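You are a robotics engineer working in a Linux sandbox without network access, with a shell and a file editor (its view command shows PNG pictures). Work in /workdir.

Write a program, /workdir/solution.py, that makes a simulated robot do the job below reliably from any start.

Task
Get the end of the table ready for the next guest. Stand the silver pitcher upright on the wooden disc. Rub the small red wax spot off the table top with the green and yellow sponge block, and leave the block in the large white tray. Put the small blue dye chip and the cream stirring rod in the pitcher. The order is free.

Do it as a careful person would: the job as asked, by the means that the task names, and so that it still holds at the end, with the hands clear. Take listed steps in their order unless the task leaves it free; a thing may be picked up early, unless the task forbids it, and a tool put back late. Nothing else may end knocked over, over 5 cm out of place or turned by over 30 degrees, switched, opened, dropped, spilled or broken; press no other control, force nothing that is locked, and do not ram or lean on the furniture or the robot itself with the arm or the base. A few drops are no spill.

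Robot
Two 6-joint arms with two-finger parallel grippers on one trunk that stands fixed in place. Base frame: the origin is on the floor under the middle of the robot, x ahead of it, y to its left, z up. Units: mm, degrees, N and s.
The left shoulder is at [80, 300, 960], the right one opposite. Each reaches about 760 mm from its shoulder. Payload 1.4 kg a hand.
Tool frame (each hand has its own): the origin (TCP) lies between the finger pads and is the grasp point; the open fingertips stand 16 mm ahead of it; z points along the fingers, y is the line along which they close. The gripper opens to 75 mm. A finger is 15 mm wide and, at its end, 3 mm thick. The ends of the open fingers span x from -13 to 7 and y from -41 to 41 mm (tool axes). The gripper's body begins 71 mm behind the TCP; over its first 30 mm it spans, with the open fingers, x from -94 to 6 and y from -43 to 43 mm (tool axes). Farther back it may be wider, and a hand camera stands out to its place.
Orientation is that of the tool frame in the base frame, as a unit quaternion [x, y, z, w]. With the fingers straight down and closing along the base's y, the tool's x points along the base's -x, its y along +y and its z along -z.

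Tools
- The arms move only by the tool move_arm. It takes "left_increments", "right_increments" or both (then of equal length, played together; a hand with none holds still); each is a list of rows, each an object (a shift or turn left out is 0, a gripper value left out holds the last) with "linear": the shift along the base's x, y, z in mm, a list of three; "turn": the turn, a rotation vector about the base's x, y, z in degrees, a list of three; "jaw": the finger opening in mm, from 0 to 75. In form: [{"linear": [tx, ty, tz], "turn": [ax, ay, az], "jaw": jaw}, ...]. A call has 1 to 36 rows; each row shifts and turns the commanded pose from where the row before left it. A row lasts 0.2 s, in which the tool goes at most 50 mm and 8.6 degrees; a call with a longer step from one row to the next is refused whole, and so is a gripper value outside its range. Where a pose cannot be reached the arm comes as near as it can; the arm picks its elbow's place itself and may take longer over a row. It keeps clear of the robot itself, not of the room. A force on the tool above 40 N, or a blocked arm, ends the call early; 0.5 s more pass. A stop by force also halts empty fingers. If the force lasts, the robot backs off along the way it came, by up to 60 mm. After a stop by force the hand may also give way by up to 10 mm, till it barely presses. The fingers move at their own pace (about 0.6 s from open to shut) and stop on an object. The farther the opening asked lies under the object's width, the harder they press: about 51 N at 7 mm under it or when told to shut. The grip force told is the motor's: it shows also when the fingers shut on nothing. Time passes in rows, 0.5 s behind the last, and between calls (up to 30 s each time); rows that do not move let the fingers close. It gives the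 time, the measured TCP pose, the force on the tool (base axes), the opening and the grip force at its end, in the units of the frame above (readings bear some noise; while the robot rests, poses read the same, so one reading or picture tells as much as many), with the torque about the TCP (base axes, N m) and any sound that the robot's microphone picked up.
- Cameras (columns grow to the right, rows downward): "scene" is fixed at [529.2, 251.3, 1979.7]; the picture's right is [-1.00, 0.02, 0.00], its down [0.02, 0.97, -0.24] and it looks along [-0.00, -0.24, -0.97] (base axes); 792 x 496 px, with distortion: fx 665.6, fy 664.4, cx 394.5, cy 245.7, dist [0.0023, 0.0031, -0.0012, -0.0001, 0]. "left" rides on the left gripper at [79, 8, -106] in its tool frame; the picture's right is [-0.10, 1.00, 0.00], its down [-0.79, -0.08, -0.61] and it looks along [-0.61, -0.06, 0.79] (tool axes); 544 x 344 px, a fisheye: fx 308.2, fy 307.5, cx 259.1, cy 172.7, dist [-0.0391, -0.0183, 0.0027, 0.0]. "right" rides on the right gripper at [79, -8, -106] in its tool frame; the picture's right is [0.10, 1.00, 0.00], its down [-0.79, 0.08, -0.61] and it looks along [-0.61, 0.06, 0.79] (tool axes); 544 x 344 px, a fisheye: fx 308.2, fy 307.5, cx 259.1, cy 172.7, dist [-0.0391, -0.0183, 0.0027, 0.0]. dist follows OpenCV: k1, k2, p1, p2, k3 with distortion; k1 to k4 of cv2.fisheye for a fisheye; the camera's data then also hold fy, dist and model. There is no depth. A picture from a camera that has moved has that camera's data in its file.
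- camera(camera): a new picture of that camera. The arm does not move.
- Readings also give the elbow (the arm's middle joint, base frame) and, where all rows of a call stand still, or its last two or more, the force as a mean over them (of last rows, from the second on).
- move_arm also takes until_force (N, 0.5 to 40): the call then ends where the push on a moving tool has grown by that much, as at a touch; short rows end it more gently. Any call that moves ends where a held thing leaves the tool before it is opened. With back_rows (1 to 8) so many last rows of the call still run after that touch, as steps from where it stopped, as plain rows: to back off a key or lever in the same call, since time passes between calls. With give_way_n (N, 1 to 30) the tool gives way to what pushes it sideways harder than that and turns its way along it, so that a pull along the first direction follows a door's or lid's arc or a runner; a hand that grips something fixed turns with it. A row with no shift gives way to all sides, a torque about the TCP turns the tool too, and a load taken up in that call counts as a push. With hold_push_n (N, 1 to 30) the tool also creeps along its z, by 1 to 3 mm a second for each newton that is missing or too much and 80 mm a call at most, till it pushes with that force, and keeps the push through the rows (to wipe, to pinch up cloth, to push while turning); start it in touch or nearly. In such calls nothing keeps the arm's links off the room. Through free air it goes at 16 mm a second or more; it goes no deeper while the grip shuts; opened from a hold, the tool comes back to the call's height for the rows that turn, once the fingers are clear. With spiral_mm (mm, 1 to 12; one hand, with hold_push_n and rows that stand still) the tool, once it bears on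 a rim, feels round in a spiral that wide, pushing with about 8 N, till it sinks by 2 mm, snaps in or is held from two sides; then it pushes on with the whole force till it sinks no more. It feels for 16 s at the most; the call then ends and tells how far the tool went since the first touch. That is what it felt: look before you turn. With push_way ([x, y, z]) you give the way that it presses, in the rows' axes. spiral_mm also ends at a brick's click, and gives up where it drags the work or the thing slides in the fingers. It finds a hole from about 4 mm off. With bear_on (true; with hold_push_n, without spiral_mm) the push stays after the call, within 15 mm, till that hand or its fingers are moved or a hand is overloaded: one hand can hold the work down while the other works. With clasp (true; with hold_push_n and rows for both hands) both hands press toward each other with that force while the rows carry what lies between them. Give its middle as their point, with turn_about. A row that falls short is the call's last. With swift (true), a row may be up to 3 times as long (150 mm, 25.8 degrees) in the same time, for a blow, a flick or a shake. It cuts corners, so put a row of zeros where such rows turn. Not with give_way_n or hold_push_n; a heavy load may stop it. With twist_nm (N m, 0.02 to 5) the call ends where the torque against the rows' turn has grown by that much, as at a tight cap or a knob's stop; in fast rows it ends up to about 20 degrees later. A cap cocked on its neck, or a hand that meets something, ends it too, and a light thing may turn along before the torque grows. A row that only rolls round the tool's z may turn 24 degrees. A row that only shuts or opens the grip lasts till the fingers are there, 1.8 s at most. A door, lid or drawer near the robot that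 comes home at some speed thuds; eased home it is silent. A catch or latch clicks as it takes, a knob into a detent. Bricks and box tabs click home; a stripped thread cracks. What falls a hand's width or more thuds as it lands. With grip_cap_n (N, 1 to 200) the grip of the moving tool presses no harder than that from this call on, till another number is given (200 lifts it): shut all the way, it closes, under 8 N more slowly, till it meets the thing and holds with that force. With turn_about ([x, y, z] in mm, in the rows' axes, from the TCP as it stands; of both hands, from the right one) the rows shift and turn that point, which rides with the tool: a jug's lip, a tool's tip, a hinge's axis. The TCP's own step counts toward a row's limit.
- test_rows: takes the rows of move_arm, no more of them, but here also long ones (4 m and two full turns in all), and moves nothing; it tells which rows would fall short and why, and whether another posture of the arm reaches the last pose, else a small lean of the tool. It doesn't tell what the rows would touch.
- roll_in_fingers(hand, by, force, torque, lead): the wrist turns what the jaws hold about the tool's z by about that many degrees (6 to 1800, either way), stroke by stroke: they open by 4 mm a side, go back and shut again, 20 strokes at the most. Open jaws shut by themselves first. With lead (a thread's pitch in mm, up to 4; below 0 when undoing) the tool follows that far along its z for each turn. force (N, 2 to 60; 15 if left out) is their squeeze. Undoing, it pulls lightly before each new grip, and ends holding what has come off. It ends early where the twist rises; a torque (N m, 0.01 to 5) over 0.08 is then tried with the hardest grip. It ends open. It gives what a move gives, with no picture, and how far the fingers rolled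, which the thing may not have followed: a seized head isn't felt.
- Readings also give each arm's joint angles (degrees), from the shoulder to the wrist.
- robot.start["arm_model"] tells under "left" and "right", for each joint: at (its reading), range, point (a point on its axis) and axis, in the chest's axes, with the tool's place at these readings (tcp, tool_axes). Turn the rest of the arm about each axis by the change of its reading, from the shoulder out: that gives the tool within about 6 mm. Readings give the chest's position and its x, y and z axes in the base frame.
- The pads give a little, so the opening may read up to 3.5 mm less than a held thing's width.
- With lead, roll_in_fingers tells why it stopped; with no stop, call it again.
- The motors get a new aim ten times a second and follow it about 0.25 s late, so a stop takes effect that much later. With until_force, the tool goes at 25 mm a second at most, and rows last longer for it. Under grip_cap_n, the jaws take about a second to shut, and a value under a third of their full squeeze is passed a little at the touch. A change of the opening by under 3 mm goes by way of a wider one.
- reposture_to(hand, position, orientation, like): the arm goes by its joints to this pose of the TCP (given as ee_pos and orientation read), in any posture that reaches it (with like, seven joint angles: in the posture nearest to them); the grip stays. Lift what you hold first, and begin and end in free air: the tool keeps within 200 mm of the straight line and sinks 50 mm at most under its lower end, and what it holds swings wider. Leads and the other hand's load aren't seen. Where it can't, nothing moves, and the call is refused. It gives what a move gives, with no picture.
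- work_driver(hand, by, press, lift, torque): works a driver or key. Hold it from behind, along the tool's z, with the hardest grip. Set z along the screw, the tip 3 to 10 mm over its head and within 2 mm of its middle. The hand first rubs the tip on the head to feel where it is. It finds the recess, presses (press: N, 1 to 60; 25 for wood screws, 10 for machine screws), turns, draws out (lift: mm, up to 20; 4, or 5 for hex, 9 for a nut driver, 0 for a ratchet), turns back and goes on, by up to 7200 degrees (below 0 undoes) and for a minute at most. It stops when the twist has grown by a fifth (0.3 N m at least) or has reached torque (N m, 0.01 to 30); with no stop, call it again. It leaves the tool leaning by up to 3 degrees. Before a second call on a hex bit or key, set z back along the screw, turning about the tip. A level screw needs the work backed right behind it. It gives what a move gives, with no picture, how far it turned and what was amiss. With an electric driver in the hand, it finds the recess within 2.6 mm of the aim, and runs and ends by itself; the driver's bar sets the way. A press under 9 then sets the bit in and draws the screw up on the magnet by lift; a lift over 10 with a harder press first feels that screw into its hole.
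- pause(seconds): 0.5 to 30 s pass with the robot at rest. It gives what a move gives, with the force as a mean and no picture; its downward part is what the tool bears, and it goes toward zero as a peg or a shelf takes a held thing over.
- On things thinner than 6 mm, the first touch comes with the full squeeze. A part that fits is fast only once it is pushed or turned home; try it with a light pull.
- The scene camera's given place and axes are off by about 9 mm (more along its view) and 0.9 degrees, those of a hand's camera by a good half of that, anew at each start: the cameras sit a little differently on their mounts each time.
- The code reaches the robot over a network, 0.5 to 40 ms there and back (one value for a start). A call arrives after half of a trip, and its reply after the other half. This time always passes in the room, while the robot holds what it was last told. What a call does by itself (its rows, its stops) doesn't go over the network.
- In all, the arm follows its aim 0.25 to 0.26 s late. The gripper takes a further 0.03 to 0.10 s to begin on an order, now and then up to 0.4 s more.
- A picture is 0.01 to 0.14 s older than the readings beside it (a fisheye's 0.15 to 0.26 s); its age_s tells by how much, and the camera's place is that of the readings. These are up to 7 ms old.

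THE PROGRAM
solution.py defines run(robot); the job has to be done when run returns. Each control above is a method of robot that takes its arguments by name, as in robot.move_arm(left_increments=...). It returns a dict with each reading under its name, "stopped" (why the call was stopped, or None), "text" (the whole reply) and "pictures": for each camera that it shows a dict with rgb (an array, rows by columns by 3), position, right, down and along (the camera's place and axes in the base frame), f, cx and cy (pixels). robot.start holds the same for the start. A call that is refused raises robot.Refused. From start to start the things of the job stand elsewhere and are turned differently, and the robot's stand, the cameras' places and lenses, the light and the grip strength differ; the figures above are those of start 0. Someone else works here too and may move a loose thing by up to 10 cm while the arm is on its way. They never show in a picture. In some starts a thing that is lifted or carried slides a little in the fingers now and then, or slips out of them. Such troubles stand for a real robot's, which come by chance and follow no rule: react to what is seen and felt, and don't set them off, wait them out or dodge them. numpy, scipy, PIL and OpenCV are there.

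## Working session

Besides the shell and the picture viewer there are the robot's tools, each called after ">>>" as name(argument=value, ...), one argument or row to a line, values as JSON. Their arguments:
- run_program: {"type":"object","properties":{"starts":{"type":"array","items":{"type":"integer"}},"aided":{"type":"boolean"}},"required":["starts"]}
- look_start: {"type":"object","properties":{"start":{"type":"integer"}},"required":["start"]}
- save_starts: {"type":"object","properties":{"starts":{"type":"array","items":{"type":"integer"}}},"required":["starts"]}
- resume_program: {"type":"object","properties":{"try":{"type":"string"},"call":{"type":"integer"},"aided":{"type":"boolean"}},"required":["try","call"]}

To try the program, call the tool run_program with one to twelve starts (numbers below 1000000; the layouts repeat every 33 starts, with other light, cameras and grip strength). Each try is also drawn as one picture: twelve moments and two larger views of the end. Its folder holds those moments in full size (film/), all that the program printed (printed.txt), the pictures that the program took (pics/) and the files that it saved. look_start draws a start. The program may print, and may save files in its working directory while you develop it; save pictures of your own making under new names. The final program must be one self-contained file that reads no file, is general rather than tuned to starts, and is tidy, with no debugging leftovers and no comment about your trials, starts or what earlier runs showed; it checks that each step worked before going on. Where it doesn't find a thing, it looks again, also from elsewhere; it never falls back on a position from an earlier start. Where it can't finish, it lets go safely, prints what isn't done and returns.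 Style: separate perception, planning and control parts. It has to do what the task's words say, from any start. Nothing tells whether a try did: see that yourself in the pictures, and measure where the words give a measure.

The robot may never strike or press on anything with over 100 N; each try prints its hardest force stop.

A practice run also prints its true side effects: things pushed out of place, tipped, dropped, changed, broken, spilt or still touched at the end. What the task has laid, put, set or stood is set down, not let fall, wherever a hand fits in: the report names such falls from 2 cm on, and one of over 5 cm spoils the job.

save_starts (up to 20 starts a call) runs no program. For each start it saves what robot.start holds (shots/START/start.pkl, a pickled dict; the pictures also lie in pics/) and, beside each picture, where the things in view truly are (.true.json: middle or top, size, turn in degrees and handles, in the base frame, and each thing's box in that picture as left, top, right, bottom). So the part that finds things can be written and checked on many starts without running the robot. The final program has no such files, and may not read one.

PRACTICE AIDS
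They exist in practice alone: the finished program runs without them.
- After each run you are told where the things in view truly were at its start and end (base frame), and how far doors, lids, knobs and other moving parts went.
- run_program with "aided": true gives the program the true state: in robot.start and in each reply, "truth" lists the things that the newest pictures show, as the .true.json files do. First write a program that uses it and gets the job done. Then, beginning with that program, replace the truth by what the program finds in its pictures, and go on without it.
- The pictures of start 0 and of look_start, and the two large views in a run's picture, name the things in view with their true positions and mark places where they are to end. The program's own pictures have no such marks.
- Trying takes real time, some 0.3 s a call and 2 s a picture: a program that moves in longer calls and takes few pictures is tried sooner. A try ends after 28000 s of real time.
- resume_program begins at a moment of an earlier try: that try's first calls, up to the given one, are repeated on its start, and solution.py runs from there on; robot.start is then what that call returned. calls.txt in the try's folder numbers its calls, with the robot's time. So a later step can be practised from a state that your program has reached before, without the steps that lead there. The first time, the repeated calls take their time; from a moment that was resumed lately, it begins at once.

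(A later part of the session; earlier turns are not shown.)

>>> run_program(
  starts=[50000,50001,50002,50003,50004,50005,50006,50007,50008,50009,50010,50011],
)

```text
start 50000: the program ran to its end; ended at 301 s after 168 calls; force stops 0; side effects: none; picture: runs/033_start50000/film.png
truly, at the start (base frame, mm): pouring pitcher middle [626.0, 2.0, 960.0], turned 95.0 degrees; large wooden lid middle [608.0, 196.0, 907.0], turned 81.0 degrees; sponge middle [388.0, -228.0, 916.0]; work tray middle [736.0, -50.0, 920.0], turned 85.0 degrees; dye chip middle [387.0, 77.0, 906.0], turned -114.0 degrees; stirring rod middle [347.0, 257.0, 907.0], turned 180.0 degrees
truly, at the end (base frame, mm): pouring pitcher middle [605.0, 210.0, 970.0], turned 94.0 degrees; large wooden lid middle [608.0, 196.0, 907.0], turned 81.0 degrees; sponge middle [613.0, -86.0, 920.0]; work tray middle [736.0, -53.0, 920.0], turned 86.0 degrees; dye chip middle [645.0, 170.0, 924.0], turned -42.0 degrees; stirring rod middle [595.0, 176.0, 985.0], turned -76.0 degrees
With the chip: the chip has been moved.
The job is done.

start 50001: the program ran to its end; ended at 410 s after 226 calls; force stops 0; side effects: none; picture: runs/033_start50001/film.png
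truly, at the start (base frame, mm): pouring pitcher middle [645.0, -309.0, 960.0], turned 55.0 degrees; large wooden lid middle [752.0, -73.0, 907.0], turned -33.0 degrees; sponge middle [325.0, -204.0, 916.0]; work tray middle [695.0, -419.0, 920.0], turned 45.0 degrees; dye chip middle [604.0, -64.0, 906.0], turned 160.0 degrees; stirring rod middle [640.0, 149.0, 907.0], turned 135.0 degrees
truly, at the end (base frame, mm): pouring pitcher middle [723.0, -74.0, 970.0], turned -170.0 degrees; large wooden lid middle [752.0, -73.0, 907.0], turned -33.0 degrees; sponge middle [598.0, -346.0, 920.0]; work tray middle [695.0, -419.0, 920.0], turned 45.0 degrees; dye chip middle [760.0, -69.0, 924.0], turned 162.0 degrees; stirring rod middle [755.0, -76.0, 984.0], turned 55.0 degrees
With the pitcher: the pitcher has been moved.
The job is done.

start 50002: the program ran to its end; ended at 545 s after 271 calls; force stops 0; side effects: none; picture: runs/033_start50002/film.png
truly, at the start (base frame, mm): pouring pitcher middle [760.0, -267.0, 960.0], turned -175.0 degrees; large wooden lid middle [575.0, 207.0, 907.0], turned 103.0 degrees; sponge middle [492.0, -266.0, 916.0]; work tray middle [812.0, -157.0, 920.0], turned 175.0 degrees; dye chip middle [600.0, 87.0, 906.0], turned 54.0 degrees; stirring rod middle [447.0, 207.0, 907.0], turned 180.0 degrees
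truly, at the end (base frame, mm): pouring pitcher middle [553.0, 196.0, 970.0], turned -158.0 degrees; large wooden lid middle [575.0, 207.0, 907.0], turned 103.0 degrees; sponge middle [779.0, -295.0, 920.0]; work tray middle [806.0, -160.0, 920.0], turned 176.0 degrees; dye chip middle [601.0, 206.0, 924.0], turned -43.0 degrees; stirring rod middle [581.0, 216.0, 985.0], turned 104.0 degrees
With the chip: the grip missed.
The job is done.

start 50003: the program ran to its end; ended at 384 s after 206 calls; force stops 0; side effects: none; picture: runs/033_start50003/film.png
truly, at the start (base frame, mm): pouring pitcher middle [697.0, -386.0, 960.0], turned 175.0 degrees; large wooden lid middle [470.0, 59.0, 907.0], turned -111.0 degrees; sponge middle [479.0, -387.0, 916.0]; work tray middle [768.0, -287.0, 920.0], turned 165.0 degrees; dye chip middle [524.0, -152.0, 906.0], turned 135.0 degrees; stirring rod middle [347.0, 57.0, 907.0], turned 180.0 degrees
truly, at the end (base frame, mm): pouring pitcher middle [442.0, 55.0, 970.0], turned -170.0 degrees; large wooden lid middle [470.0, 59.0, 907.0], turned -111.0 degrees; sponge middle [714.0, -416.0, 920.0]; work tray middle [764.0, -288.0, 920.0], turned 166.0 degrees; dye chip middle [492.0, 81.0, 924.0], turned -174.0 degrees; stirring rod middle [469.0, 67.0, 984.0], turned 63.0 degrees
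With the chip: the chip has been moved.
The job is done.

start 50004: the program ran to its end; ended at 403 s after 222 calls; force stops 0; side effects: none; picture: runs/033_start50004/film.png
truly, at the start (base frame, mm): pouring pitcher middle [663.0, -217.0, 960.0], turned 98.0 degrees; large wooden lid middle [598.0, 99.0, 907.0], turned 19.0 degrees; sponge middle [387.0, -307.0, 916.0]; work tray middle [775.0, -264.0, 920.0], turned 88.0 degrees; dye chip middle [404.0, 133.0, 906.0], turned 83.0 degrees; stirring rod middle [347.0, 157.0, 907.0], turned 180.0 degrees
truly, at the end (base frame, mm): pouring pitcher middle [604.0, 70.0, 970.0], turned -74.0 degrees; large wooden lid middle [598.0, 99.0, 907.0], turned 19.0 degrees; sponge middle [656.0, -300.0, 920.0]; work tray middle [775.0, -265.0, 920.0], turned 88.0 degrees; dye chip middle [606.0, 83.0, 924.0], turned 144.0 degrees; stirring rod middle [590.0, 93.0, 984.0], turned -85.0 degrees
With the chip: the chip has been moved.
With the pitcher: the right arm was stopped: stopped in row 13 (right hand): the held thing left the tool; the commanded pose is now the measured one.
The job is done.

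start 50005: the program ran to its end; ended at 380 s after 213 calls; force stops 0; side effects: none; picture: runs/033_start50005/film.png
truly, at the start (base frame, mm): pouring pitcher middle [666.0, -97.0, 960.0], turned 100.0 degrees; large wooden lid middle [649.0, 224.0, 907.0], turned -24.0 degrees; sponge middle [488.0, -206.0, 916.0]; work tray middle [780.0, -140.0, 920.0], turned 90.0 degrees; dye chip middle [473.0, 63.0, 906.0], turned -118.0 degrees; stirring rod middle [447.0, 257.0, 907.0], turned 180.0 degrees
truly, at the end (base frame, mm): pouring pitcher middle [635.0, 246.0, 970.0], turned 122.0 degrees; large wooden lid middle [649.0, 224.0, 907.0], turned -24.0 degrees; sponge middle [661.0, -180.0, 920.0]; work tray middle [779.0, -142.0, 920.0], turned 91.0 degrees; stirring rod middle [641.0, 223.0, 984.0], turned 69.0 degrees
With the chip: the chip has been moved.
The job is done.

start 50006: the program ran to its end; ended at 287 s after 163 calls; force stops 0; side effects: none; picture: runs/033_start50006/film.png
truly, at the start (base frame, mm): pouring pitcher middle [654.0, -127.0, 960.0], turned 105.0 degrees; large wooden lid middle [473.0, 139.0, 907.0], turned 69.0 degrees; sponge middle [391.0, -250.0, 916.0]; work tray middle [771.0, -159.0, 920.0], turned 95.0 degrees; dye chip middle [407.0, -39.0, 906.0], turned -77.0 degrees; stirring rod middle [347.0, 157.0, 907.0], turned 180.0 degrees
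truly, at the end (base frame, mm): pouring pitcher middle [450.0, 151.0, 970.0], turned 156.0 degrees; large wooden lid middle [473.0, 139.0, 907.0], turned 69.0 degrees; sponge middle [659.0, -209.0, 920.0]; work tray middle [771.0, -160.0, 920.0], turned 96.0 degrees; dye chip middle [510.0, 147.0, 924.0], turned 6.0 degrees; stirring rod middle [474.0, 128.0, 984.0], turned 145.0 degrees
The job is done.

start 50007: the program ran to its end; ended at 344 s after 188 calls; force stops 0; side effects: none; picture: runs/033_start50007/film.png
truly, at the start (base frame, mm): pouring pitcher middle [703.0, -168.0, 960.0], turned 115.0 degrees; large wooden lid middle [578.0, 134.0, 907.0], turned -130.0 degrees; sponge middle [489.0, -213.0, 916.0]; work tray middle [824.0, -181.0, 920.0], turned 105.0 degrees; dye chip middle [461.0, 139.0, 906.0], turned 99.0 degrees; stirring rod middle [397.0, 207.0, 907.0], turned 180.0 degrees
truly, at the end (base frame, mm): pouring pitcher middle [546.0, 137.0, 970.0], turned 179.0 degrees; large wooden lid middle [578.0, 134.0, 907.0], turned -130.0 degrees; sponge middle [683.0, -175.0, 920.0]; work tray middle [824.0, -182.0, 920.0], turned 105.0 degrees; dye chip middle [601.0, 121.0, 924.0], turned 145.0 degrees; stirring rod middle [574.0, 146.0, 985.0], turned 71.0 degrees
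The job is done.

start 50008: the program ran to its end; ended at 368 s after 201 calls; force stops 0; side effects: none; picture: runs/033_start50008/film.png
truly, at the start (base frame, mm): pouring pitcher middle [609.0, -470.0, 960.0], turned 149.0 degrees; large wooden lid middle [711.0, -63.0, 907.0], turned -164.0 degrees; sponge middle [371.0, -190.0, 916.0]; work tray middle [716.0, -412.0, 920.0], turned 139.0 degrees; dye chip middle [658.0, 74.0, 906.0], turned -88.0 degrees; stirring rod middle [640.0, 149.0, 907.0], turned 135.0 degrees
truly, at the end (base frame, mm): pouring pitcher middle [684.0, -52.0, 970.0], turned 162.0 degrees; large wooden lid middle [711.0, -63.0, 907.0], turned -164.0 degrees; sponge middle [621.0, -492.0, 920.0]; work tray middle [717.0, -414.0, 920.0], turned 140.0 degrees; dye chip middle [722.0, -69.0, 924.0], turned -55.0 degrees; stirring rod middle [718.0, -68.0, 985.0], turned 31.0 degrees
The job is done.

start 50009: the program ran to its end; ended at 427 s after 230 calls; force stops 0; side effects: none; picture: runs/033_start50009/film.png
truly, at the start (base frame, mm): pouring pitcher middle [821.0, -316.0, 960.0], turned -83.0 degrees; large wooden lid middle [694.0, 36.0, 907.0], turned -74.0 degrees; sponge middle [396.0, -417.0, 916.0]; work tray middle [709.0, -268.0, 920.0], turned -93.0 degrees; dye chip middle [447.0, 50.0, 906.0], turned 18.0 degrees; stirring rod middle [347.0, 57.0, 907.0], turned 180.0 degrees; extra long wick middle [592.0, -212.0, 968.0], turned -93.0 degrees; votive jar middle [592.0, -212.0, 929.0], turned -93.0 degrees
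truly, at the end (base frame, mm): pouring pitcher middle [667.0, 31.0, 970.0], turned -166.0 degrees; large wooden lid middle [694.0, 36.0, 907.0], turned -74.0 degrees; sponge middle [637.0, -316.0, 920.0]; work tray middle [698.0, -276.0, 920.0], turned -89.0 degrees; dye chip middle [714.0, 34.0, 924.0], turned 8.0 degrees; stirring rod middle [687.0, 43.0, 984.0], turned -114.0 degrees; extra long wick middle [578.0, -227.0, 968.0], turned -89.0 degrees; votive jar middle [578.0, -227.0, 929.0], turned -89.0 degrees
The job is done.

start 50010: the program ran to its end; ended at 461 s after 248 calls; force stops 0; side effects: none; picture: runs/033_start50010/film.png
truly, at the start (base frame, mm): pouring pitcher middle [828.0, -248.0, 960.0], turned -66.0 degrees; large wooden lid middle [696.0, 64.0, 907.0], turned 31.0 degrees; sponge middle [391.0, -237.0, 916.0]; work tray middle [707.0, -233.0, 920.0], turned -76.0 degrees; dye chip middle [470.0, 68.0, 906.0], turned 18.0 degrees; stirring rod middle [347.0, 157.0, 907.0], turned 180.0 degrees; extra long wick middle [579.0, -213.0, 968.0], turned -76.0 degrees; votive jar middle [579.0, -213.0, 929.0], turned -76.0 degrees
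truly, at the end (base frame, mm): pouring pitcher middle [668.0, 51.0, 970.0], turned -159.0 degrees; large wooden lid middle [696.0, 64.0, 907.0], turned 31.0 degrees; sponge middle [659.0, -289.0, 920.0]; work tray middle [708.0, -234.0, 920.0], turned -76.0 degrees; dye chip middle [733.0, 51.0, 924.0], turned -60.0 degrees; stirring rod middle [695.0, 69.0, 984.0], turned -24.0 degrees; extra long wick middle [580.0, -213.0, 968.0], turned -77.0 degrees; votive jar middle [580.0, -213.0, 929.0], turned -77.0 degrees
With the pitcher: the pitcher has slipped out of the fingers.
In letting go: the right arm was stopped: stopped in row 1 (right hand): the held thing left the tool; the commanded pose is now the measured one.
The job is done.

start 50011: the program ran to its end; ended at 274 s after 153 calls; force stops 0; side effects: none; picture: runs/033_start50011/film.png
truly, at the start (base frame, mm): pouring pitcher middle [627.0, -497.0, 960.0], turned -127.0 degrees; large wooden lid middle [677.0, -111.0, 907.0], turned 41.0 degrees; sponge middle [340.0, -194.0, 916.0]; work tray middle [581.0, -385.0, 920.0], turned -137.0 degrees; dye chip middle [637.0, 28.0, 906.0], turned 69.0 degrees; stirring rod middle [640.0, 149.0, 907.0], turned 135.0 degrees; extra long wick middle [536.0, -263.0, 968.0], turned -137.0 degrees; votive jar middle [536.0, -263.0, 929.0], turned -137.0 degrees
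truly, at the end (base frame, mm): pouring pitcher middle [651.0, -118.0, 970.0], turned -169.0 degrees; large wooden lid middle [677.0, -111.0, 907.0], turned 41.0 degrees; sponge middle [526.0, -379.0, 920.0]; work tray middle [584.0, -384.0, 920.0], turned -136.0 degrees; dye chip middle [683.0, -1.0, 906.0], turned -143.0 degrees; stirring rod middle [686.0, -105.0, 985.0], turned -14.0 degrees; extra long wick middle [537.0, -263.0, 968.0], turned -136.0 degrees; votive jar middle [537.0, -263.0, 929.0], turned -136.0 degrees
With the chip: the grip missed.
Not done: the chip is not seen in the pitcher.
```

View /workdir/runs/033_start50011/film.png

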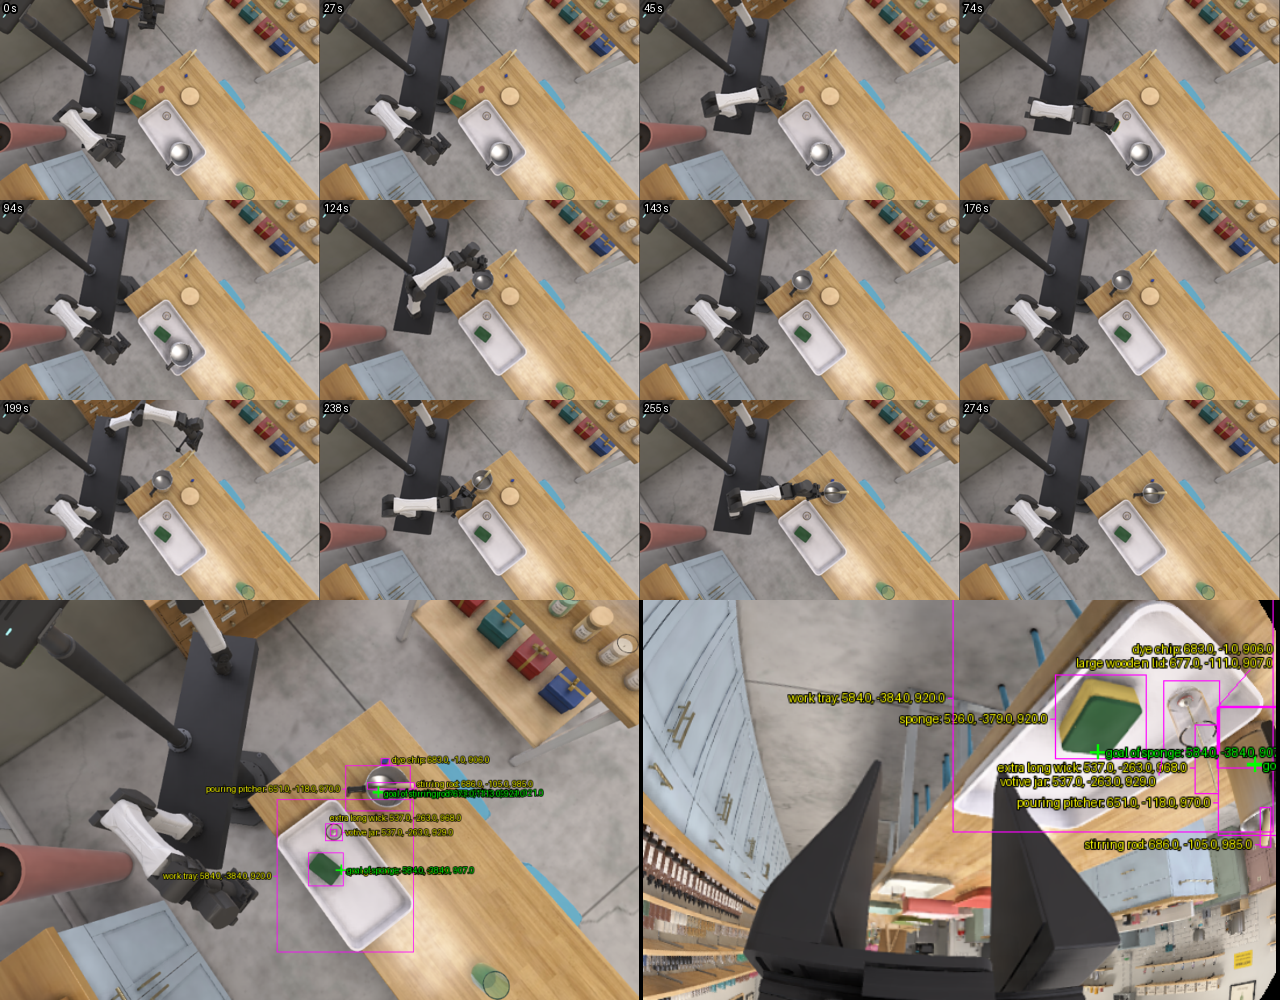

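```bash
cd /workdir/runs/033_start50011; ls; cat printed.txt; cut -c1-150 calls.txt | head -170; ls pics | head -100 | tr '\n' ' '
```

```text
calls.txt
film
film.png
pics
printed.txt
solution.py
With the chip: the grip missed.
Not done: the chip is not seen in the pitcher.
1 2.7 s move_arm
2 5.1 s move_arm
3 5.1 s camera
4 10.4 s move_arm
5 10.4 s camera
6 13.0 s move_arm
7 13.0 s camera
8 17.3 s move_arm
9 20.7 s move_arm
10 20.7 s camera
11 23.3 s move_arm
12 23.3 s camera
13 27.3 s move_arm
14 27.3 s camera
15 31.3 s move_arm
16 34.3 s move_arm
17 34.3 s camera
18 35.0 s camera
19 36.9 s move_arm
20 36.9 s camera
21 37.1 s camera
22 39.1 s move_arm
23 41.0 s move_arm
24 44.9 s move_arm
25 46.7 s move_arm
26 51.1 s move_arm
27 51.1 s camera
28 51.4 s camera
29 52.9 s move_arm
30 55.0 s move_arm
31 62.8 s move_arm
32 65.5 s move_arm
33 66.8 s move_arm
34 68.3 s move_arm
35 73.9 s move_arm
36 74.0 s camera
37 74.2 s camera
38 77.8 s move_arm
39 77.8 s camera
40 78.0 s camera
41 79.6 s move_arm
42 81.7 s move_arm
43 83.1 s move_arm
44 84.4 s move_arm
45 86.1 s move_arm
46 87.4 s move_arm
47 89.2 s move_arm
48 91.7 s move_arm
49 94.5 s move_arm
50 94.5 s camera
51 100.5 s move_arm
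52 103.5 s move_arm
53 103.5 s camera
54 103.7 s camera
55 105.6 s move_arm
56 105.6 s camera
57 105.9 s camera
58 108.1 s move_arm
59 110.0 s move_arm
60 111.7 s move_arm
61 114.9 s move_arm
62 116.2 s move_arm
63 116.2 s camera
64 124.2 s move_arm
65 125.4 s move_arm
66 125.4 s camera
67 126.4 s camera
68 128.9 s move_arm
69 130.4 s move_arm
70 131.8 s move_arm
71 133.1 s move_arm
72 134.7 s move_arm
73 136.2 s move_arm
74 138.8 s move_arm
75 143.4 s move_arm
76 143.4 s camera
77 150.1 s move_arm
78 154.5 s move_arm
79 154.5 s camera
80 154.8 s camera
81 156.6 s move_arm
82 156.6 s camera
83 157.1 s camera
84 159.2 s move_arm
85 161.1 s move_arm
86 162.4 s move_arm
87 165.8 s move_arm
88 166.9 s move_arm
89 168.4 s move_arm
90 170.9 s move_arm
91 175.8 s move_arm
92 175.8 s camera
93 182.2 s move_arm
94 185.9 s move_arm
95 186.0 s camera
96 186.1 s camera
97 188.2 s move_arm
98 188.2 s camera
99 188.3 s camera
100 190.7 s move_arm
101 192.4 s move_arm
102 194.8 s move_arm
103 196.6 s move_arm
104 198.1 s move_arm
105 199.4 s move_arm
106 200.8 s move_arm
107 200.8 s camera
108 205.9 s move_arm
109 205.9 s camera
110 206.6 s camera
111 210.2 s move_arm
112 210.2 s camera
113 210.9 s camera
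114 212.7 s move_arm
115 216.4 s move_arm
116 218.7 s move_arm
117 220.1 s move_arm
118 221.6 s move_arm
119 224.1 s move_arm
120 224.1 s camera
121 228.9 s move_arm
122 228.9 s camera
123 231.2 s move_arm
124 235.0 s move_arm
125 235.0 s camera
126 235.3 s camera
127 238.0 s move_arm
128 238.0 s camera
129 238.2 s camera
130 240.1 s move_arm
131 241.8 s move_arm
132 243.5 s move_arm
133 245.5 s move_arm
134 246.8 s move_arm
135 248.1 s move_arm
136 248.1 s camera
137 250.9 s move_arm
138 250.9 s camera
139 251.2 s camera
140 254.9 s move_arm
141 254.9 s camera
142 255.1 s camera
143 257.3 s move_arm
144 258.6 s move_arm
145 259.9 s move_arm
146 261.4 s move_arm
147 262.8 s move_arm
148 264.1 s move_arm
149 265.6 s move_arm
150 267.1 s move_arm
151 269.7 s move_arm
152 273.8 s move_arm
153 273.9 s camera
000_left.json 000_left.png 000_right.json 000_right.png 000_scene.json 000_scene.png 004_scene.json 004_scene.png 007_left.json 007_left.png 009_left.json 009_left.png 013_right.json 013_right.png 016_right.json 016_right.png 018_scene.json 018_scene.png 022_right.json 022_right.png 023_scene.json 023_scene.png 025_right.json 025_right.png 026_scene.json 026_scene.png 034_right.json 034_right.png 035_scene.json 035_scene.png 046_right.json 046_right.png 047_scene.json 047_scene.png 049_right.json 049_right.png 050_scene.json 050_scene.png 063_scene.json 063_scene.png 067_right.json 067_right.png 068_scene.json 068_scene.png 070_right.json 070_right.png 071_scene.json 071_scene.png 078_right.json 078_right.png 082_right.json 082_right.png 083_scene.json 083_scene.png 094_scene.json 094_scene.png 098_left.json 098_left.png 099_scene.json 099_scene.png 101_left.json 101_left.png 102_scene.json 102_scene.png 113_scene.json 113_scene.png 117_left.json 117_left.png 118_scene.json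 118_scene.png 120_left.json 120_left.png 121_scene.json 121_scene.png 130_left.json 130_left.png 132_left.json 132_left.png 133_scene.json 133_scene.png 135_left.json 135_left.png 136_scene.json 136_scene.png 144_left.json 144_left.png 146_scene.json 146_scene.png 149_right.json 149_right.png 150_scene.json 150_scene.png 152_right.json 152_right.png 153_scene.json 153_scene.png 160_right.json 160_right.png 163_right.json 163_right.png 
```

```bash
cd /workdir; cat parts/p3_world.py
```

```text
# What a picture is worth: how far off each group of numbers may be at first (shifts in mm, turns in degrees).
SCENE_SIGMA = (14, 14, 14, 0.7, 0.7, 0.8)
JOINT_SIGMA = (0.6, 2.0, 2.5, 2.5, 1.6, 3.0)
BASE_SIGMA = (4, 4, 2, 0.3, 0.3, 0.3)
MOUNT_SIGMA = (4, 4, 4, 0.4, 0.4, 0.4)
WOBBLE_SIGMA = (1.6, 1.6, 1.6, 0.4, 0.4, 0.4)
SLIDE_SIGMA = (8, 8, 8, 6, 6, 6)
IN_HAND_SIGMA = {"pitcher": (2, 2, 2, 1.5, 1.5, 2), "rod": (3, 3, 3, 4, 4, 4)}
WELL_FITTING = 0.7

# How much of its outline must fit for a thing to be taken as found at a new place: if it is missed at its old
# one, and if it may only be hidden there.
LEAST_SHARE = {"tray": (0.4, 0.6), "pitcher": (0.35, 0.6), "disc": (0.6, 0.8), "sponge": (0.3, 0.5), "chip": (0.3, 0.5),
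               "rod": (0.45, 0.6)}

# The joints' play in degrees, and how far they bend per N m; the links' masses in kg.
JOINT_PLAY = np.array([0.2, 0.1, 0.1, 0.2, 0.2, 0.44])
JOINT_GIVE = np.array([0.0, 0.07, 0.05, 0.9, 1.1, 2.0])
LINK_MASSES = (1.3, 0.9, 0.45, 0.35, 0.6)


def resting(shift, yaw):
    """The uncertainty of a thing that stands on a known level."""
    return shift, shift, 0.3, 0.05, 0.05, yaw


def arm_spheres(hand, joints):
    """Centres and radii of spheres that cover an arm from its shoulder to its wrist."""
    points = arm_chain(hand, joints)[1]
    shares = np.linspace(0, 1, 7)[:, None]
    links = [points[..., None, i, :] * (1 - shares) + points[..., None, i + 1, :] * shares for i in (1, 2)]
    return (np.concatenate(links + [points[..., 3:5, :]], -2),
            np.concatenate([np.full(7, 48.0), np.linspace(60, 40, 7), [42.0, 42.0]]))


class World:
    """What is known of the cameras, the arms and the things; every picture refines all of it."""

    def __init__(self, readings):
        self.belief = Belief()
        self.belief.reset("scene", SCENE_SIGMA)
        for hand in SIDE:
            for group, sigma in (("joints", JOINT_SIGMA), ("base", BASE_SIGMA), ("mount", MOUNT_SIGMA),
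                                 ("wobble", WOBBLE_SIGMA)):
                self.belief.reset((hand, group), sigma)
        self.anchors, self.holders, self.joints = {}, {}, {}
        self.spot = self.wax = self.tray_home = None
        self.lifts, self.seen_inside = Counter(), set()
        self.rubbings, self.slides, self.rubbed_unseen = 0, 0, False
        self.random = np.random.default_rng(0)
        self.play = {hand: np.zeros(6) for hand in SIDE}
        self.read(readings)
        self.gains = {camera: white_balance(picture) for camera, picture in readings["pictures"].items()}
        self.mounts = {hand: inverse(self.told[hand]) @ View(readings["pictures"][hand]).given for hand in SIDE}

    # ---- the arms

    def read(self, readings):
        """Takes in a reply of the robot."""
        self.readings = readings
        self.told = {hand: frame(readings[hand + "_ee_pos"],
                                 Rotation.from_quat(readings[hand + "_orientation"]).as_matrix()) for hand in SIDE}
        for hand in SIDE:
            joints = np.delete(readings[hand + "_joint angles"], 2)
            step = joints - self.joints.get(hand, joints)
            self.joints[hand] = joints
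            self.play[hand] = np.clip(self.play[hand] + step, -JOINT_PLAY, JOINT_PLAY)
            kept = np.exp(-np.abs(step).max() / 25)
            self.belief.fade((hand, "wobble"), kept, WOBBLE_SIGMA)

    def opening(self, hand):
        return self.readings[hand + "_opening"]

    def force(self, hand):
        return np.array(self.readings[hand + "_force"])

    def bending(self, hand, joints):
        """How far the arm's weight and its load bend the joints beyond their readings."""
        tool, points, axes = arm_chain(hand, joints)
        middles = [(points[..., i, :] + points[..., i + 1, :]) / 2 for i in (1, 2, 3, 4)]
        loads = list(zip(LINK_MASSES, middles + [place(tool, np.array([[-40.0, 0, -90]]))[..., 0, :]], range(1, 6)))
        if self.holders.get("pitcher") == hand:
            loads.append((MASSES["pitcher"], (tool @ self.anchors["pitcher"])[..., :3, :] @ [0, 0, 50, 1], 5))
        torque = 0
        for mass, middle, last in loads:
            moment = (np.cross(middle[..., None, :] - points, -9.81e-3 * mass * UP) * axes).sum(-1)
            torque = torque + moment * (np.arange(6) <= last)
        return JOINT_GIVE * torque

    def arm_frame(self, hand, state=None):
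        base = frame(arm_base(hand))
        return base @ nudge(self.belief.get((hand, "base"), state)) @ inverse(base)

    def tool_at(self, hand, joints, state=None):
        """The tool's true pose at some joint readings."""
        true = joints + self.bending(hand, joints) + self.belief.get((hand, "joints"), state)
        return self.arm_frame(hand, state) @ tool_pose(hand, true)

    def rough_joints(self, hand, pose):
        """The joint readings for a true pose of the tool if nothing bent; NaN where it is out of reach."""
        return joints_for(hand, inverse(self.arm_frame(hand)) @ pose) - self.belief.get((hand, "joints"))

    def joints_to(self, hand, pose):
        """The joint readings at which the tool truly has a pose."""
        joints = self.rough_joints(hand, pose)
        return joints - self.bending(hand, joints)

    def tool(self, hand, state=None):
        """The tool's true pose now."""
        return self.tool_at(hand, self.joints[hand] - self.play[hand], state) @ \
            nudge(self.belief.get((hand, "wobble"), state))

    # ---- the things

    def pose(self, thing, state=None):
        """Where a thing, or a hand's tool, is."""
        if thing in SIDE:
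            return self.tool(thing, state)
        pose = self.anchors[thing] @ nudge(self.belief.get(thing, state))
        return self.pose(self.holders[thing], state) @ pose if thing in self.holders else pose

    def poses(self):
        return {thing: self.pose(thing) for thing in self.anchors}

    def put(self, thing, pose, sigma, holder=None):
        """Starts a thing's estimate anew, standing somewhere or riding with a hand or another thing."""
        self.holders.pop(thing, None)
        self.anchors[thing] = inverse(self.pose(holder)) @ pose if holder else pose
        self.belief.reset(thing, sigma)
        if holder:
            self.holders[thing] = holder

    def forget(self, thing):
        for name in [thing, *self.riding_with(thing)]:
            self.anchors.pop(name, None)
            self.holders.pop(name, None)

    def let_go(self, thing, sigma):
        """Takes a thing to stand upright on whatever is under it."""
        pose = self.pose(thing)
        self.put(thing, standing(*pose[:2, 3], self.support_z(pose[:3, 3]), yaw_of(pose)), sigma)

    def held(self, hand):
        return next((thing for thing, holder in self.holders.items() if holder == hand), None)

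    def riding_with(self, carrier):
        """All the things that move with a hand or a thing."""
        riders = [thing for thing, holder in self.holders.items() if holder == carrier]
        return riders + [thing for rider in riders for thing in self.riding_with(rider)]

    def support_z(self, point):
        """The height of what a thing would stand on at a place."""
        if "tray" in self.anchors and in_tray(self.pose("tray"), point):
            return TABLE_Z + TRAY_FLOOR
        if "disc" in self.anchors and np.linalg.norm(point[:2] - self.pose("disc")[:2, 3]) < DISC_RADIUS:
            return TABLE_Z + DISC_HEIGHT
        return TABLE_Z

    # ---- the pictures

    def camera_pose(self, camera, view, state=None):
        if camera == "scene":
            return view.given @ nudge(self.belief.get("scene", state))
        return self.tool(camera, state) @ self.mounts[camera] @ nudge(self.belief.get((camera, "mount"), state))

    def view(self, camera, picture):
        """A picture placed by the present estimate, with the robot marked in it."""
        view = View(picture, self.gains[camera])
        view.camera, view.support = camera, {}
        view.pose = self.camera_pose(camera, view)
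        for hand in SIDE if camera == "scene" else [camera]:
            tool, margin = self.tool(hand), 4
            for side in (1, -1):
                points = finger_points(self.opening(hand), side)
                view.hide(place(tool, points[points[:, 2] >= -10]), margin - 1)
                view.hide(place(tool, points[points[:, 2] <= -10]), margin)
            view.hide(place(tool, box((-94, 6), (-62, 62), (-62, -70))), margin)
            if camera == "scene":
                view.hide(place(tool, np.vstack([PALM, MOTORS])), margin)
                view.hide(place(tool, CAMERA_ARM), margin)
                centres, radii = arm_spheres(hand, self.joints[hand])
                discs = centres[:, None] + radii[:, None, None] * circle(1.0, 0, 12)
                for pair in zip(discs, discs[1:]):
                    view.hide(np.vstack(pair), margin)
        if camera != "scene":
            view.hidden[int(0.885 * len(view.hidden)):] = 1
            view.hidden[view.rgb.max(2) < 4] = 1
        return view

    def relative_poses(self, view, names, state=None):
        """Where some things or hands are in a camera's frame."""
        to_camera = inverse(self.camera_pose(view.camera, view, state))
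        return {name: to_camera @ self.pose(name, state) for name in set(names)}

    def fit(self, view, expected, state, reach):
        """Fits the belief to edges that are sought ever closer to the outlines expected of a state."""
        def misfits(states):
            relative = self.relative_poses(view, [e.thing for e in edges], states)
            return np.concatenate([e.misfit(relative[e.thing]) for e in edges], -1)

        for share in (1, 0.6, 0.35, 0.2, 0):
            view.pose = self.camera_pose(view.camera, view, state)
            edges = [outline.seek(int(max(3, share * reach[outline.thing]))) for outline in expected(state)]
            if not sum(len(e.points) for e in edges):
                break
            state, covariance = self.belief.solve(misfits, state, np.concatenate([e.width for e in edges]),
                                                  np.concatenate([e.weight for e in edges]))
        else:
            self.belief.mean, self.belief.covariance = state, covariance
        view.pose = self.camera_pose(view.camera, view)

    def fit_mount(self, hand, picture):
        """Finds how a hand's camera sits on its mount, from the open fingers in its picture."""
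        view = self.view(hand, picture)
        for reach in (28, 10):
            self.fit(view, lambda state: [finger_outline(view, hand, self.tool(hand, state))], self.belief.mean,
                     {hand: reach})

    def fit_things(self, view, things):
        """Fits the belief to the outlines of some things."""
        def expected(state):
            return outlines(view, {thing: self.pose(thing, state) for thing in self.anchors}, things)

        def score(states):
            relative = self.relative_poses(view, [o.thing for o in first], states)
            return sum(o.likeness(relative[o.thing]) for o in first)

        view.pose = self.camera_pose(view.camera, view)
        first, state = expected(self.belief.mean), self.belief.mean
        doubt = {thing: self.doubt_in_pixels(view, thing) for thing in things}
        if first and max(doubt[o.thing] for o in first) > 12:
            state = self.belief.most_likely(score, self.random)
        self.fit(view, expected, state, {thing: min(doubt[thing], 16) for thing in things})
        view.support = self.support(view)

    def is_tracked(self, thing):
        """Glass, a squeezed sponge, and what is half hidden in the fingers or the pitcher show no sure outline."""
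        if thing in self.holders:
            return self.holders[thing] in SIDE and thing in ("pitcher", "rod")
        return thing != "jar"

    def track(self, view):
        """Refines the belief by a picture; view.support tells how much of each outline was found."""
        things = [thing for thing in self.anchors if self.is_tracked(thing)]
        for thing in things:
            creep = (0.5, 0.5, 0, 0, 0, 0.1 if thing in ("table", "tray") else 0.5)
            self.belief.loosen(thing, np.divide(SLIDE_SIGMA, 7) if thing in self.holders else creep)
        before = self.belief.mean, self.belief.covariance
        self.fit_things(view, things)
        if view.camera in SIDE and self.agreement(view) < 0.5:
            self.belief.mean, self.belief.covariance = before[0], before[1].copy()
            self.belief.loosen((view.camera, "wobble"), np.multiply(WOBBLE_SIGMA, 4))
            self.fit_things(view, things)
        present = [thing for thing in things if not self.is_absent(view, thing)]
        if present != things or self.agreement(view) < 0.55:
            self.belief.mean, self.belief.covariance = before
            self.fit_things(view, present)
        if self.held(view.camera) in things:
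            self.refit(view, self.held(view.camera))
        if "pitcher" in self.holders and self.fitting_share(view, "pitcher") < WELL_FITTING:
            self.search_hand(view, "pitcher")
        return view

    def doubt_in_pixels(self, view, thing):
        """How far from its expected place in a picture a thing's outline may show."""
        corners = np.vstack(list(PIECES[thing].values())) if thing != "table" else box((0, 300), (-200, 200), (0,))
        corners = corners[np.linspace(0, len(corners) - 1, 8).astype(int)]
        ahead = unit(place(self.pose(thing), corners) - view.position) @ view.pose[:3, 2] > 0.5
        spread = self.belief.spread(lambda state: view.lens(place(self.relative_poses(view, [thing], state)[thing],
                                                                  corners)))
        return max(6, 3 * np.median(spread.max(1)[ahead])) if ahead.any() else 6

    def support(self, view):
        """For each thing: how many points of its outline fit the picture, and how many should show."""
        counts, relative = {}, self.relative_poses(view, self.anchors)
        for outline in outlines(view, self.poses(), self.anchors):
            fitting = np.abs(outline.seek(4).misfit(relative[outline.thing])) < 1 + 1.5 * outline.noise
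            counts[outline.thing] = counts.get(outline.thing, 0) + np.array([fitting.sum(), outline.expected])
        return counts

    def agreement(self, view):
        """How much of the outlines of the standing things fits a picture."""
        counts = [count for thing, count in view.support.items() if thing not in self.holders]
        fitting, expected = sum(counts, np.array([5, 5]))
        return fitting / expected

    @staticmethod
    def fitting_share(view, thing):
        fitting, expected = view.support.get(thing, (0, 0))
        return fitting / (expected + 2)

    @staticmethod
    def is_absent(view, thing):
        """From afar, any straight edge fits one side of the rod."""
        fitting, expected = view.support.get(thing, (0, 0))
        whole_rod = (thing, view.camera) == ("rod", "scene") and expected > 30
        return expected >= 8 and fitting < (0.5 if whole_rod else 0.35) * expected

    @staticmethod
    def is_present(view, thing):
        fitting, expected = view.support.get(thing, (0, 0))
        return fitting >= 8 and fitting >= 0.5 * expected

    def find(self, view, thing):
        """Where a search of a whole picture finds a thing, or None."""
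        if thing == "table":
            return find_table(view)
        if thing == "jar":
            return find_jar(view, self.pose("tray")) if "tray" in self.anchors else None
        if thing == "disc":
            return self.find_free_disc(view)
        if thing in ("tray", "rod"):
            return (find_tray if thing == "tray" else find_rod)(view, self.pose("table"))
        finder = {"pitcher": find_pitcher, "sponge": find_sponge, "chip": find_chip}[thing]
        return finder(view, self.pose("table"), self.support_z)

    def find_free_disc(self, view):
        """The disc, unless it is under the pitcher, where a shadow could be taken for it."""
        covers = [thing for thing in ("pitcher", "sponge") if thing in self.anchors]
        view = view.without(place(self.pose(thing), piece) for thing in covers for piece in PIECES[thing].values())
        found = find_disc(view, self.pose("table"))
        under = found is not None and "pitcher" in covers and flat_distance(found, self.pose("pitcher")) < 50
        return None if under else found

    def start_anew(self, view, thing, found):
        """Starts a thing's estimate from where a search has found it in a picture."""
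        if thing == "jar":
            return self.put(thing, found, resting(4, 1), "tray")
        if thing == "tray" and thing in self.anchors and abs(wrap(yaw_of(found) - yaw_of(self.pose(thing)))) > 90:
            found = found @ standing(0, 0, 0, 180)
        self.put(thing, found, resting(200, 60))
        ends = np.array([[-1, 0, 0], [1, 0, 0]]) * {"table": 250, "tray": 180, "chip": 20}.get(thing, 80)
        pixels = view.pixels(place(found, ends))
        width = np.full(4, 6 * view.focal[0] / np.linalg.norm(found[:3, 3] - view.position))

        def misfits(states):
            return (view.lens(place(self.relative_poses(view, [thing], states)[thing], ends)) - pixels).reshape(-1, 4)

        self.belief.mean, self.belief.covariance = self.belief.solve(misfits, self.belief.mean, width, 1.0)

    def fits_better(self, view, thing, change, least):
        """Changes a thing's estimate and fits it to a picture; undoes both unless so much of its outline then fits."""
        saved = copy.deepcopy((self.belief, self.anchors, self.holders, view.pose, view.support))
        change()
        self.fit_things(view, [thing])
        if self.fitting_share(view, thing) > least:
            return True
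        self.belief, self.anchors, self.holders, view.pose, view.support = saved
        return False

    def refit(self, view, thing):
        """Follows a thing that has shifted a little, on the table or in the fingers."""
        share, sigma = self.fitting_share(view, thing), SLIDE_SIGMA if thing in self.holders else (12, 12, 0, 0, 0, 12)
        if view.support.get(thing, (0, 0))[1] < (20 if thing == "rod" else 1):
            return
        if share < WELL_FITTING:
            self.fits_better(view, thing, lambda: self.belief.loosen(thing, sigma), max(share + 0.2, 0.5))
        if thing == "rod":
            self.refit_lengthwise(view, thing)

    def refit_lengthwise(self, view, thing):
        """Tries a long thing farther along its line, where its sides would fit as well but its ends would not."""
        def slide(length):
            self.anchors[thing] = self.anchors[thing] @ frame((length, 0, 0))
            self.belief.loosen(thing, (4, 0, 0, 0, 0, 0))

        for length in (-5, 5, -10, 10):
            self.fits_better(view, thing, lambda: slide(length), max(self.fitting_share(view, thing) + 0.04, 0.5))

    def search_hand(self, view, thing):
        """Finds a load anew that has swivelled between the fingers; the hand's own camera also shows slides."""
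        def likeliest(turns, slides, count):
            found = []
            for turned in frame(axes=turns) @ held:
                tried = tool @ slides @ turned
                scores = sum((outline.likeness(inverse(view.pose) @ tried) for outline in
                              outlines(view, {**poses, thing: tool @ turned}, [thing])), np.zeros(len(tried)))
                found.append((scores.max(), tried[np.argmax(scores)]))
            return [pose for _, pose in sorted(found, key=lambda pair: -pair[0])[:count]]

        hand, poses = self.holders[thing], self.poses()
        if view.camera != hand and view.support.get(thing, (0, 0))[1] < 20:
            return
        tool = self.tool(hand)
        held = inverse(tool) @ poses[thing]
        guesses = likeliest(from_rotvec(np.arange(-30, 31, 2)[:, None] * held[:3, 2]), np.eye(4)[None], 1)
        if view.camera == hand:
            steps = np.arange(-24, 25, 3)
            guesses += likeliest(turn(1, np.arange(-48, 49, 4)), frame(box(steps, [0], steps)), 3)
        for pose in guesses:
            self.fits_better(view, thing, lambda: self.put(thing, pose, IN_HAND_SIGMA[thing], hand),
                             max(self.fitting_share(view, thing) + 0.15, 0.55))

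    def search(self, view, thing, within=np.inf):
        """Searches a tracked picture for a thing, and takes the place found if its outline fits better there.

        Tells whether the picture shows the thing at all."""
        found, share = self.find(view, thing), self.fitting_share(view, thing)
        known, told_by_shape = thing in self.anchors, thing in ("pitcher", "disc", "rod")
        apart = flat_distance(found, self.pose(thing)) if known and found is not None else 0
        if found is None or apart > within:
            return self.is_present(view, thing)
        if thing == "jar" or not (known or told_by_shape):
            self.start_anew(view, thing, found)
            return True
        if share > 0.8 and thing not in self.holders:
            return True
        vacated = not known or self.is_absent(view, thing) and thing not in self.holders
        least = max(share + 0.1, LEAST_SHARE[thing][not vacated])
        return self.fits_better(view, thing, lambda: self.start_anew(view, thing, found), least) or \
            known and apart < 15 and not told_by_shape or self.is_present(view, thing)

    def search_pitcher(self, view, thing):
        """Whether a picture shows the chip or the rod inside the pitcher; if so, it is taken to be there."""
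        if "pitcher" not in self.anchors or thing not in ("chip", "rod") or not self.lifts[thing]:
            return False
        found = (find_leaning_rod if thing == "rod" else find_sunken_chip)(view, self.pose("pitcher"))
        if found is not None:
            self.put(thing, found, resting(3, 3), "pitcher")
            self.seen_inside.add(thing)
        return found is not None

    def locate(self, view, thing):
        """Searches the pitcher for a thing that may have got into it, and else the whole picture."""
        lies_free = thing not in self.holders and self.is_present(view, thing)
        return not lies_free and self.search_pitcher(view, thing) or self.search(view, thing)

    def has_wax(self):
        return self.wax is not None and len(self.wax) > 0

    def check_wax(self, view):
        """Finds the wax spot; once it is known, finds what is left of it whenever a picture shows all of its place."""
        table = self.pose("table")
        if self.spot is None:
            found = find_wax(view, table)
            self.spot = self.wax = None if found is None else place(inverse(table), found)
            return
        spot, poses = place(table, self.spot), self.poses()
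        around = np.vstack([spot, 1.3 * spot - 0.3 * spot.mean(0)])
        if unobstructed(view, around, ("table", "table"), poses).mean() > 0.98:
            left = [patch for patch in red_patches(view, table, spot.mean(0))
                    if unobstructed(view, patch, ("table", "table"), poses).mean() > 0.5]
            self.wax = place(inverse(table), max(left, key=len, default=np.zeros((0, 3))))
            self.rubbed_unseen = False
```

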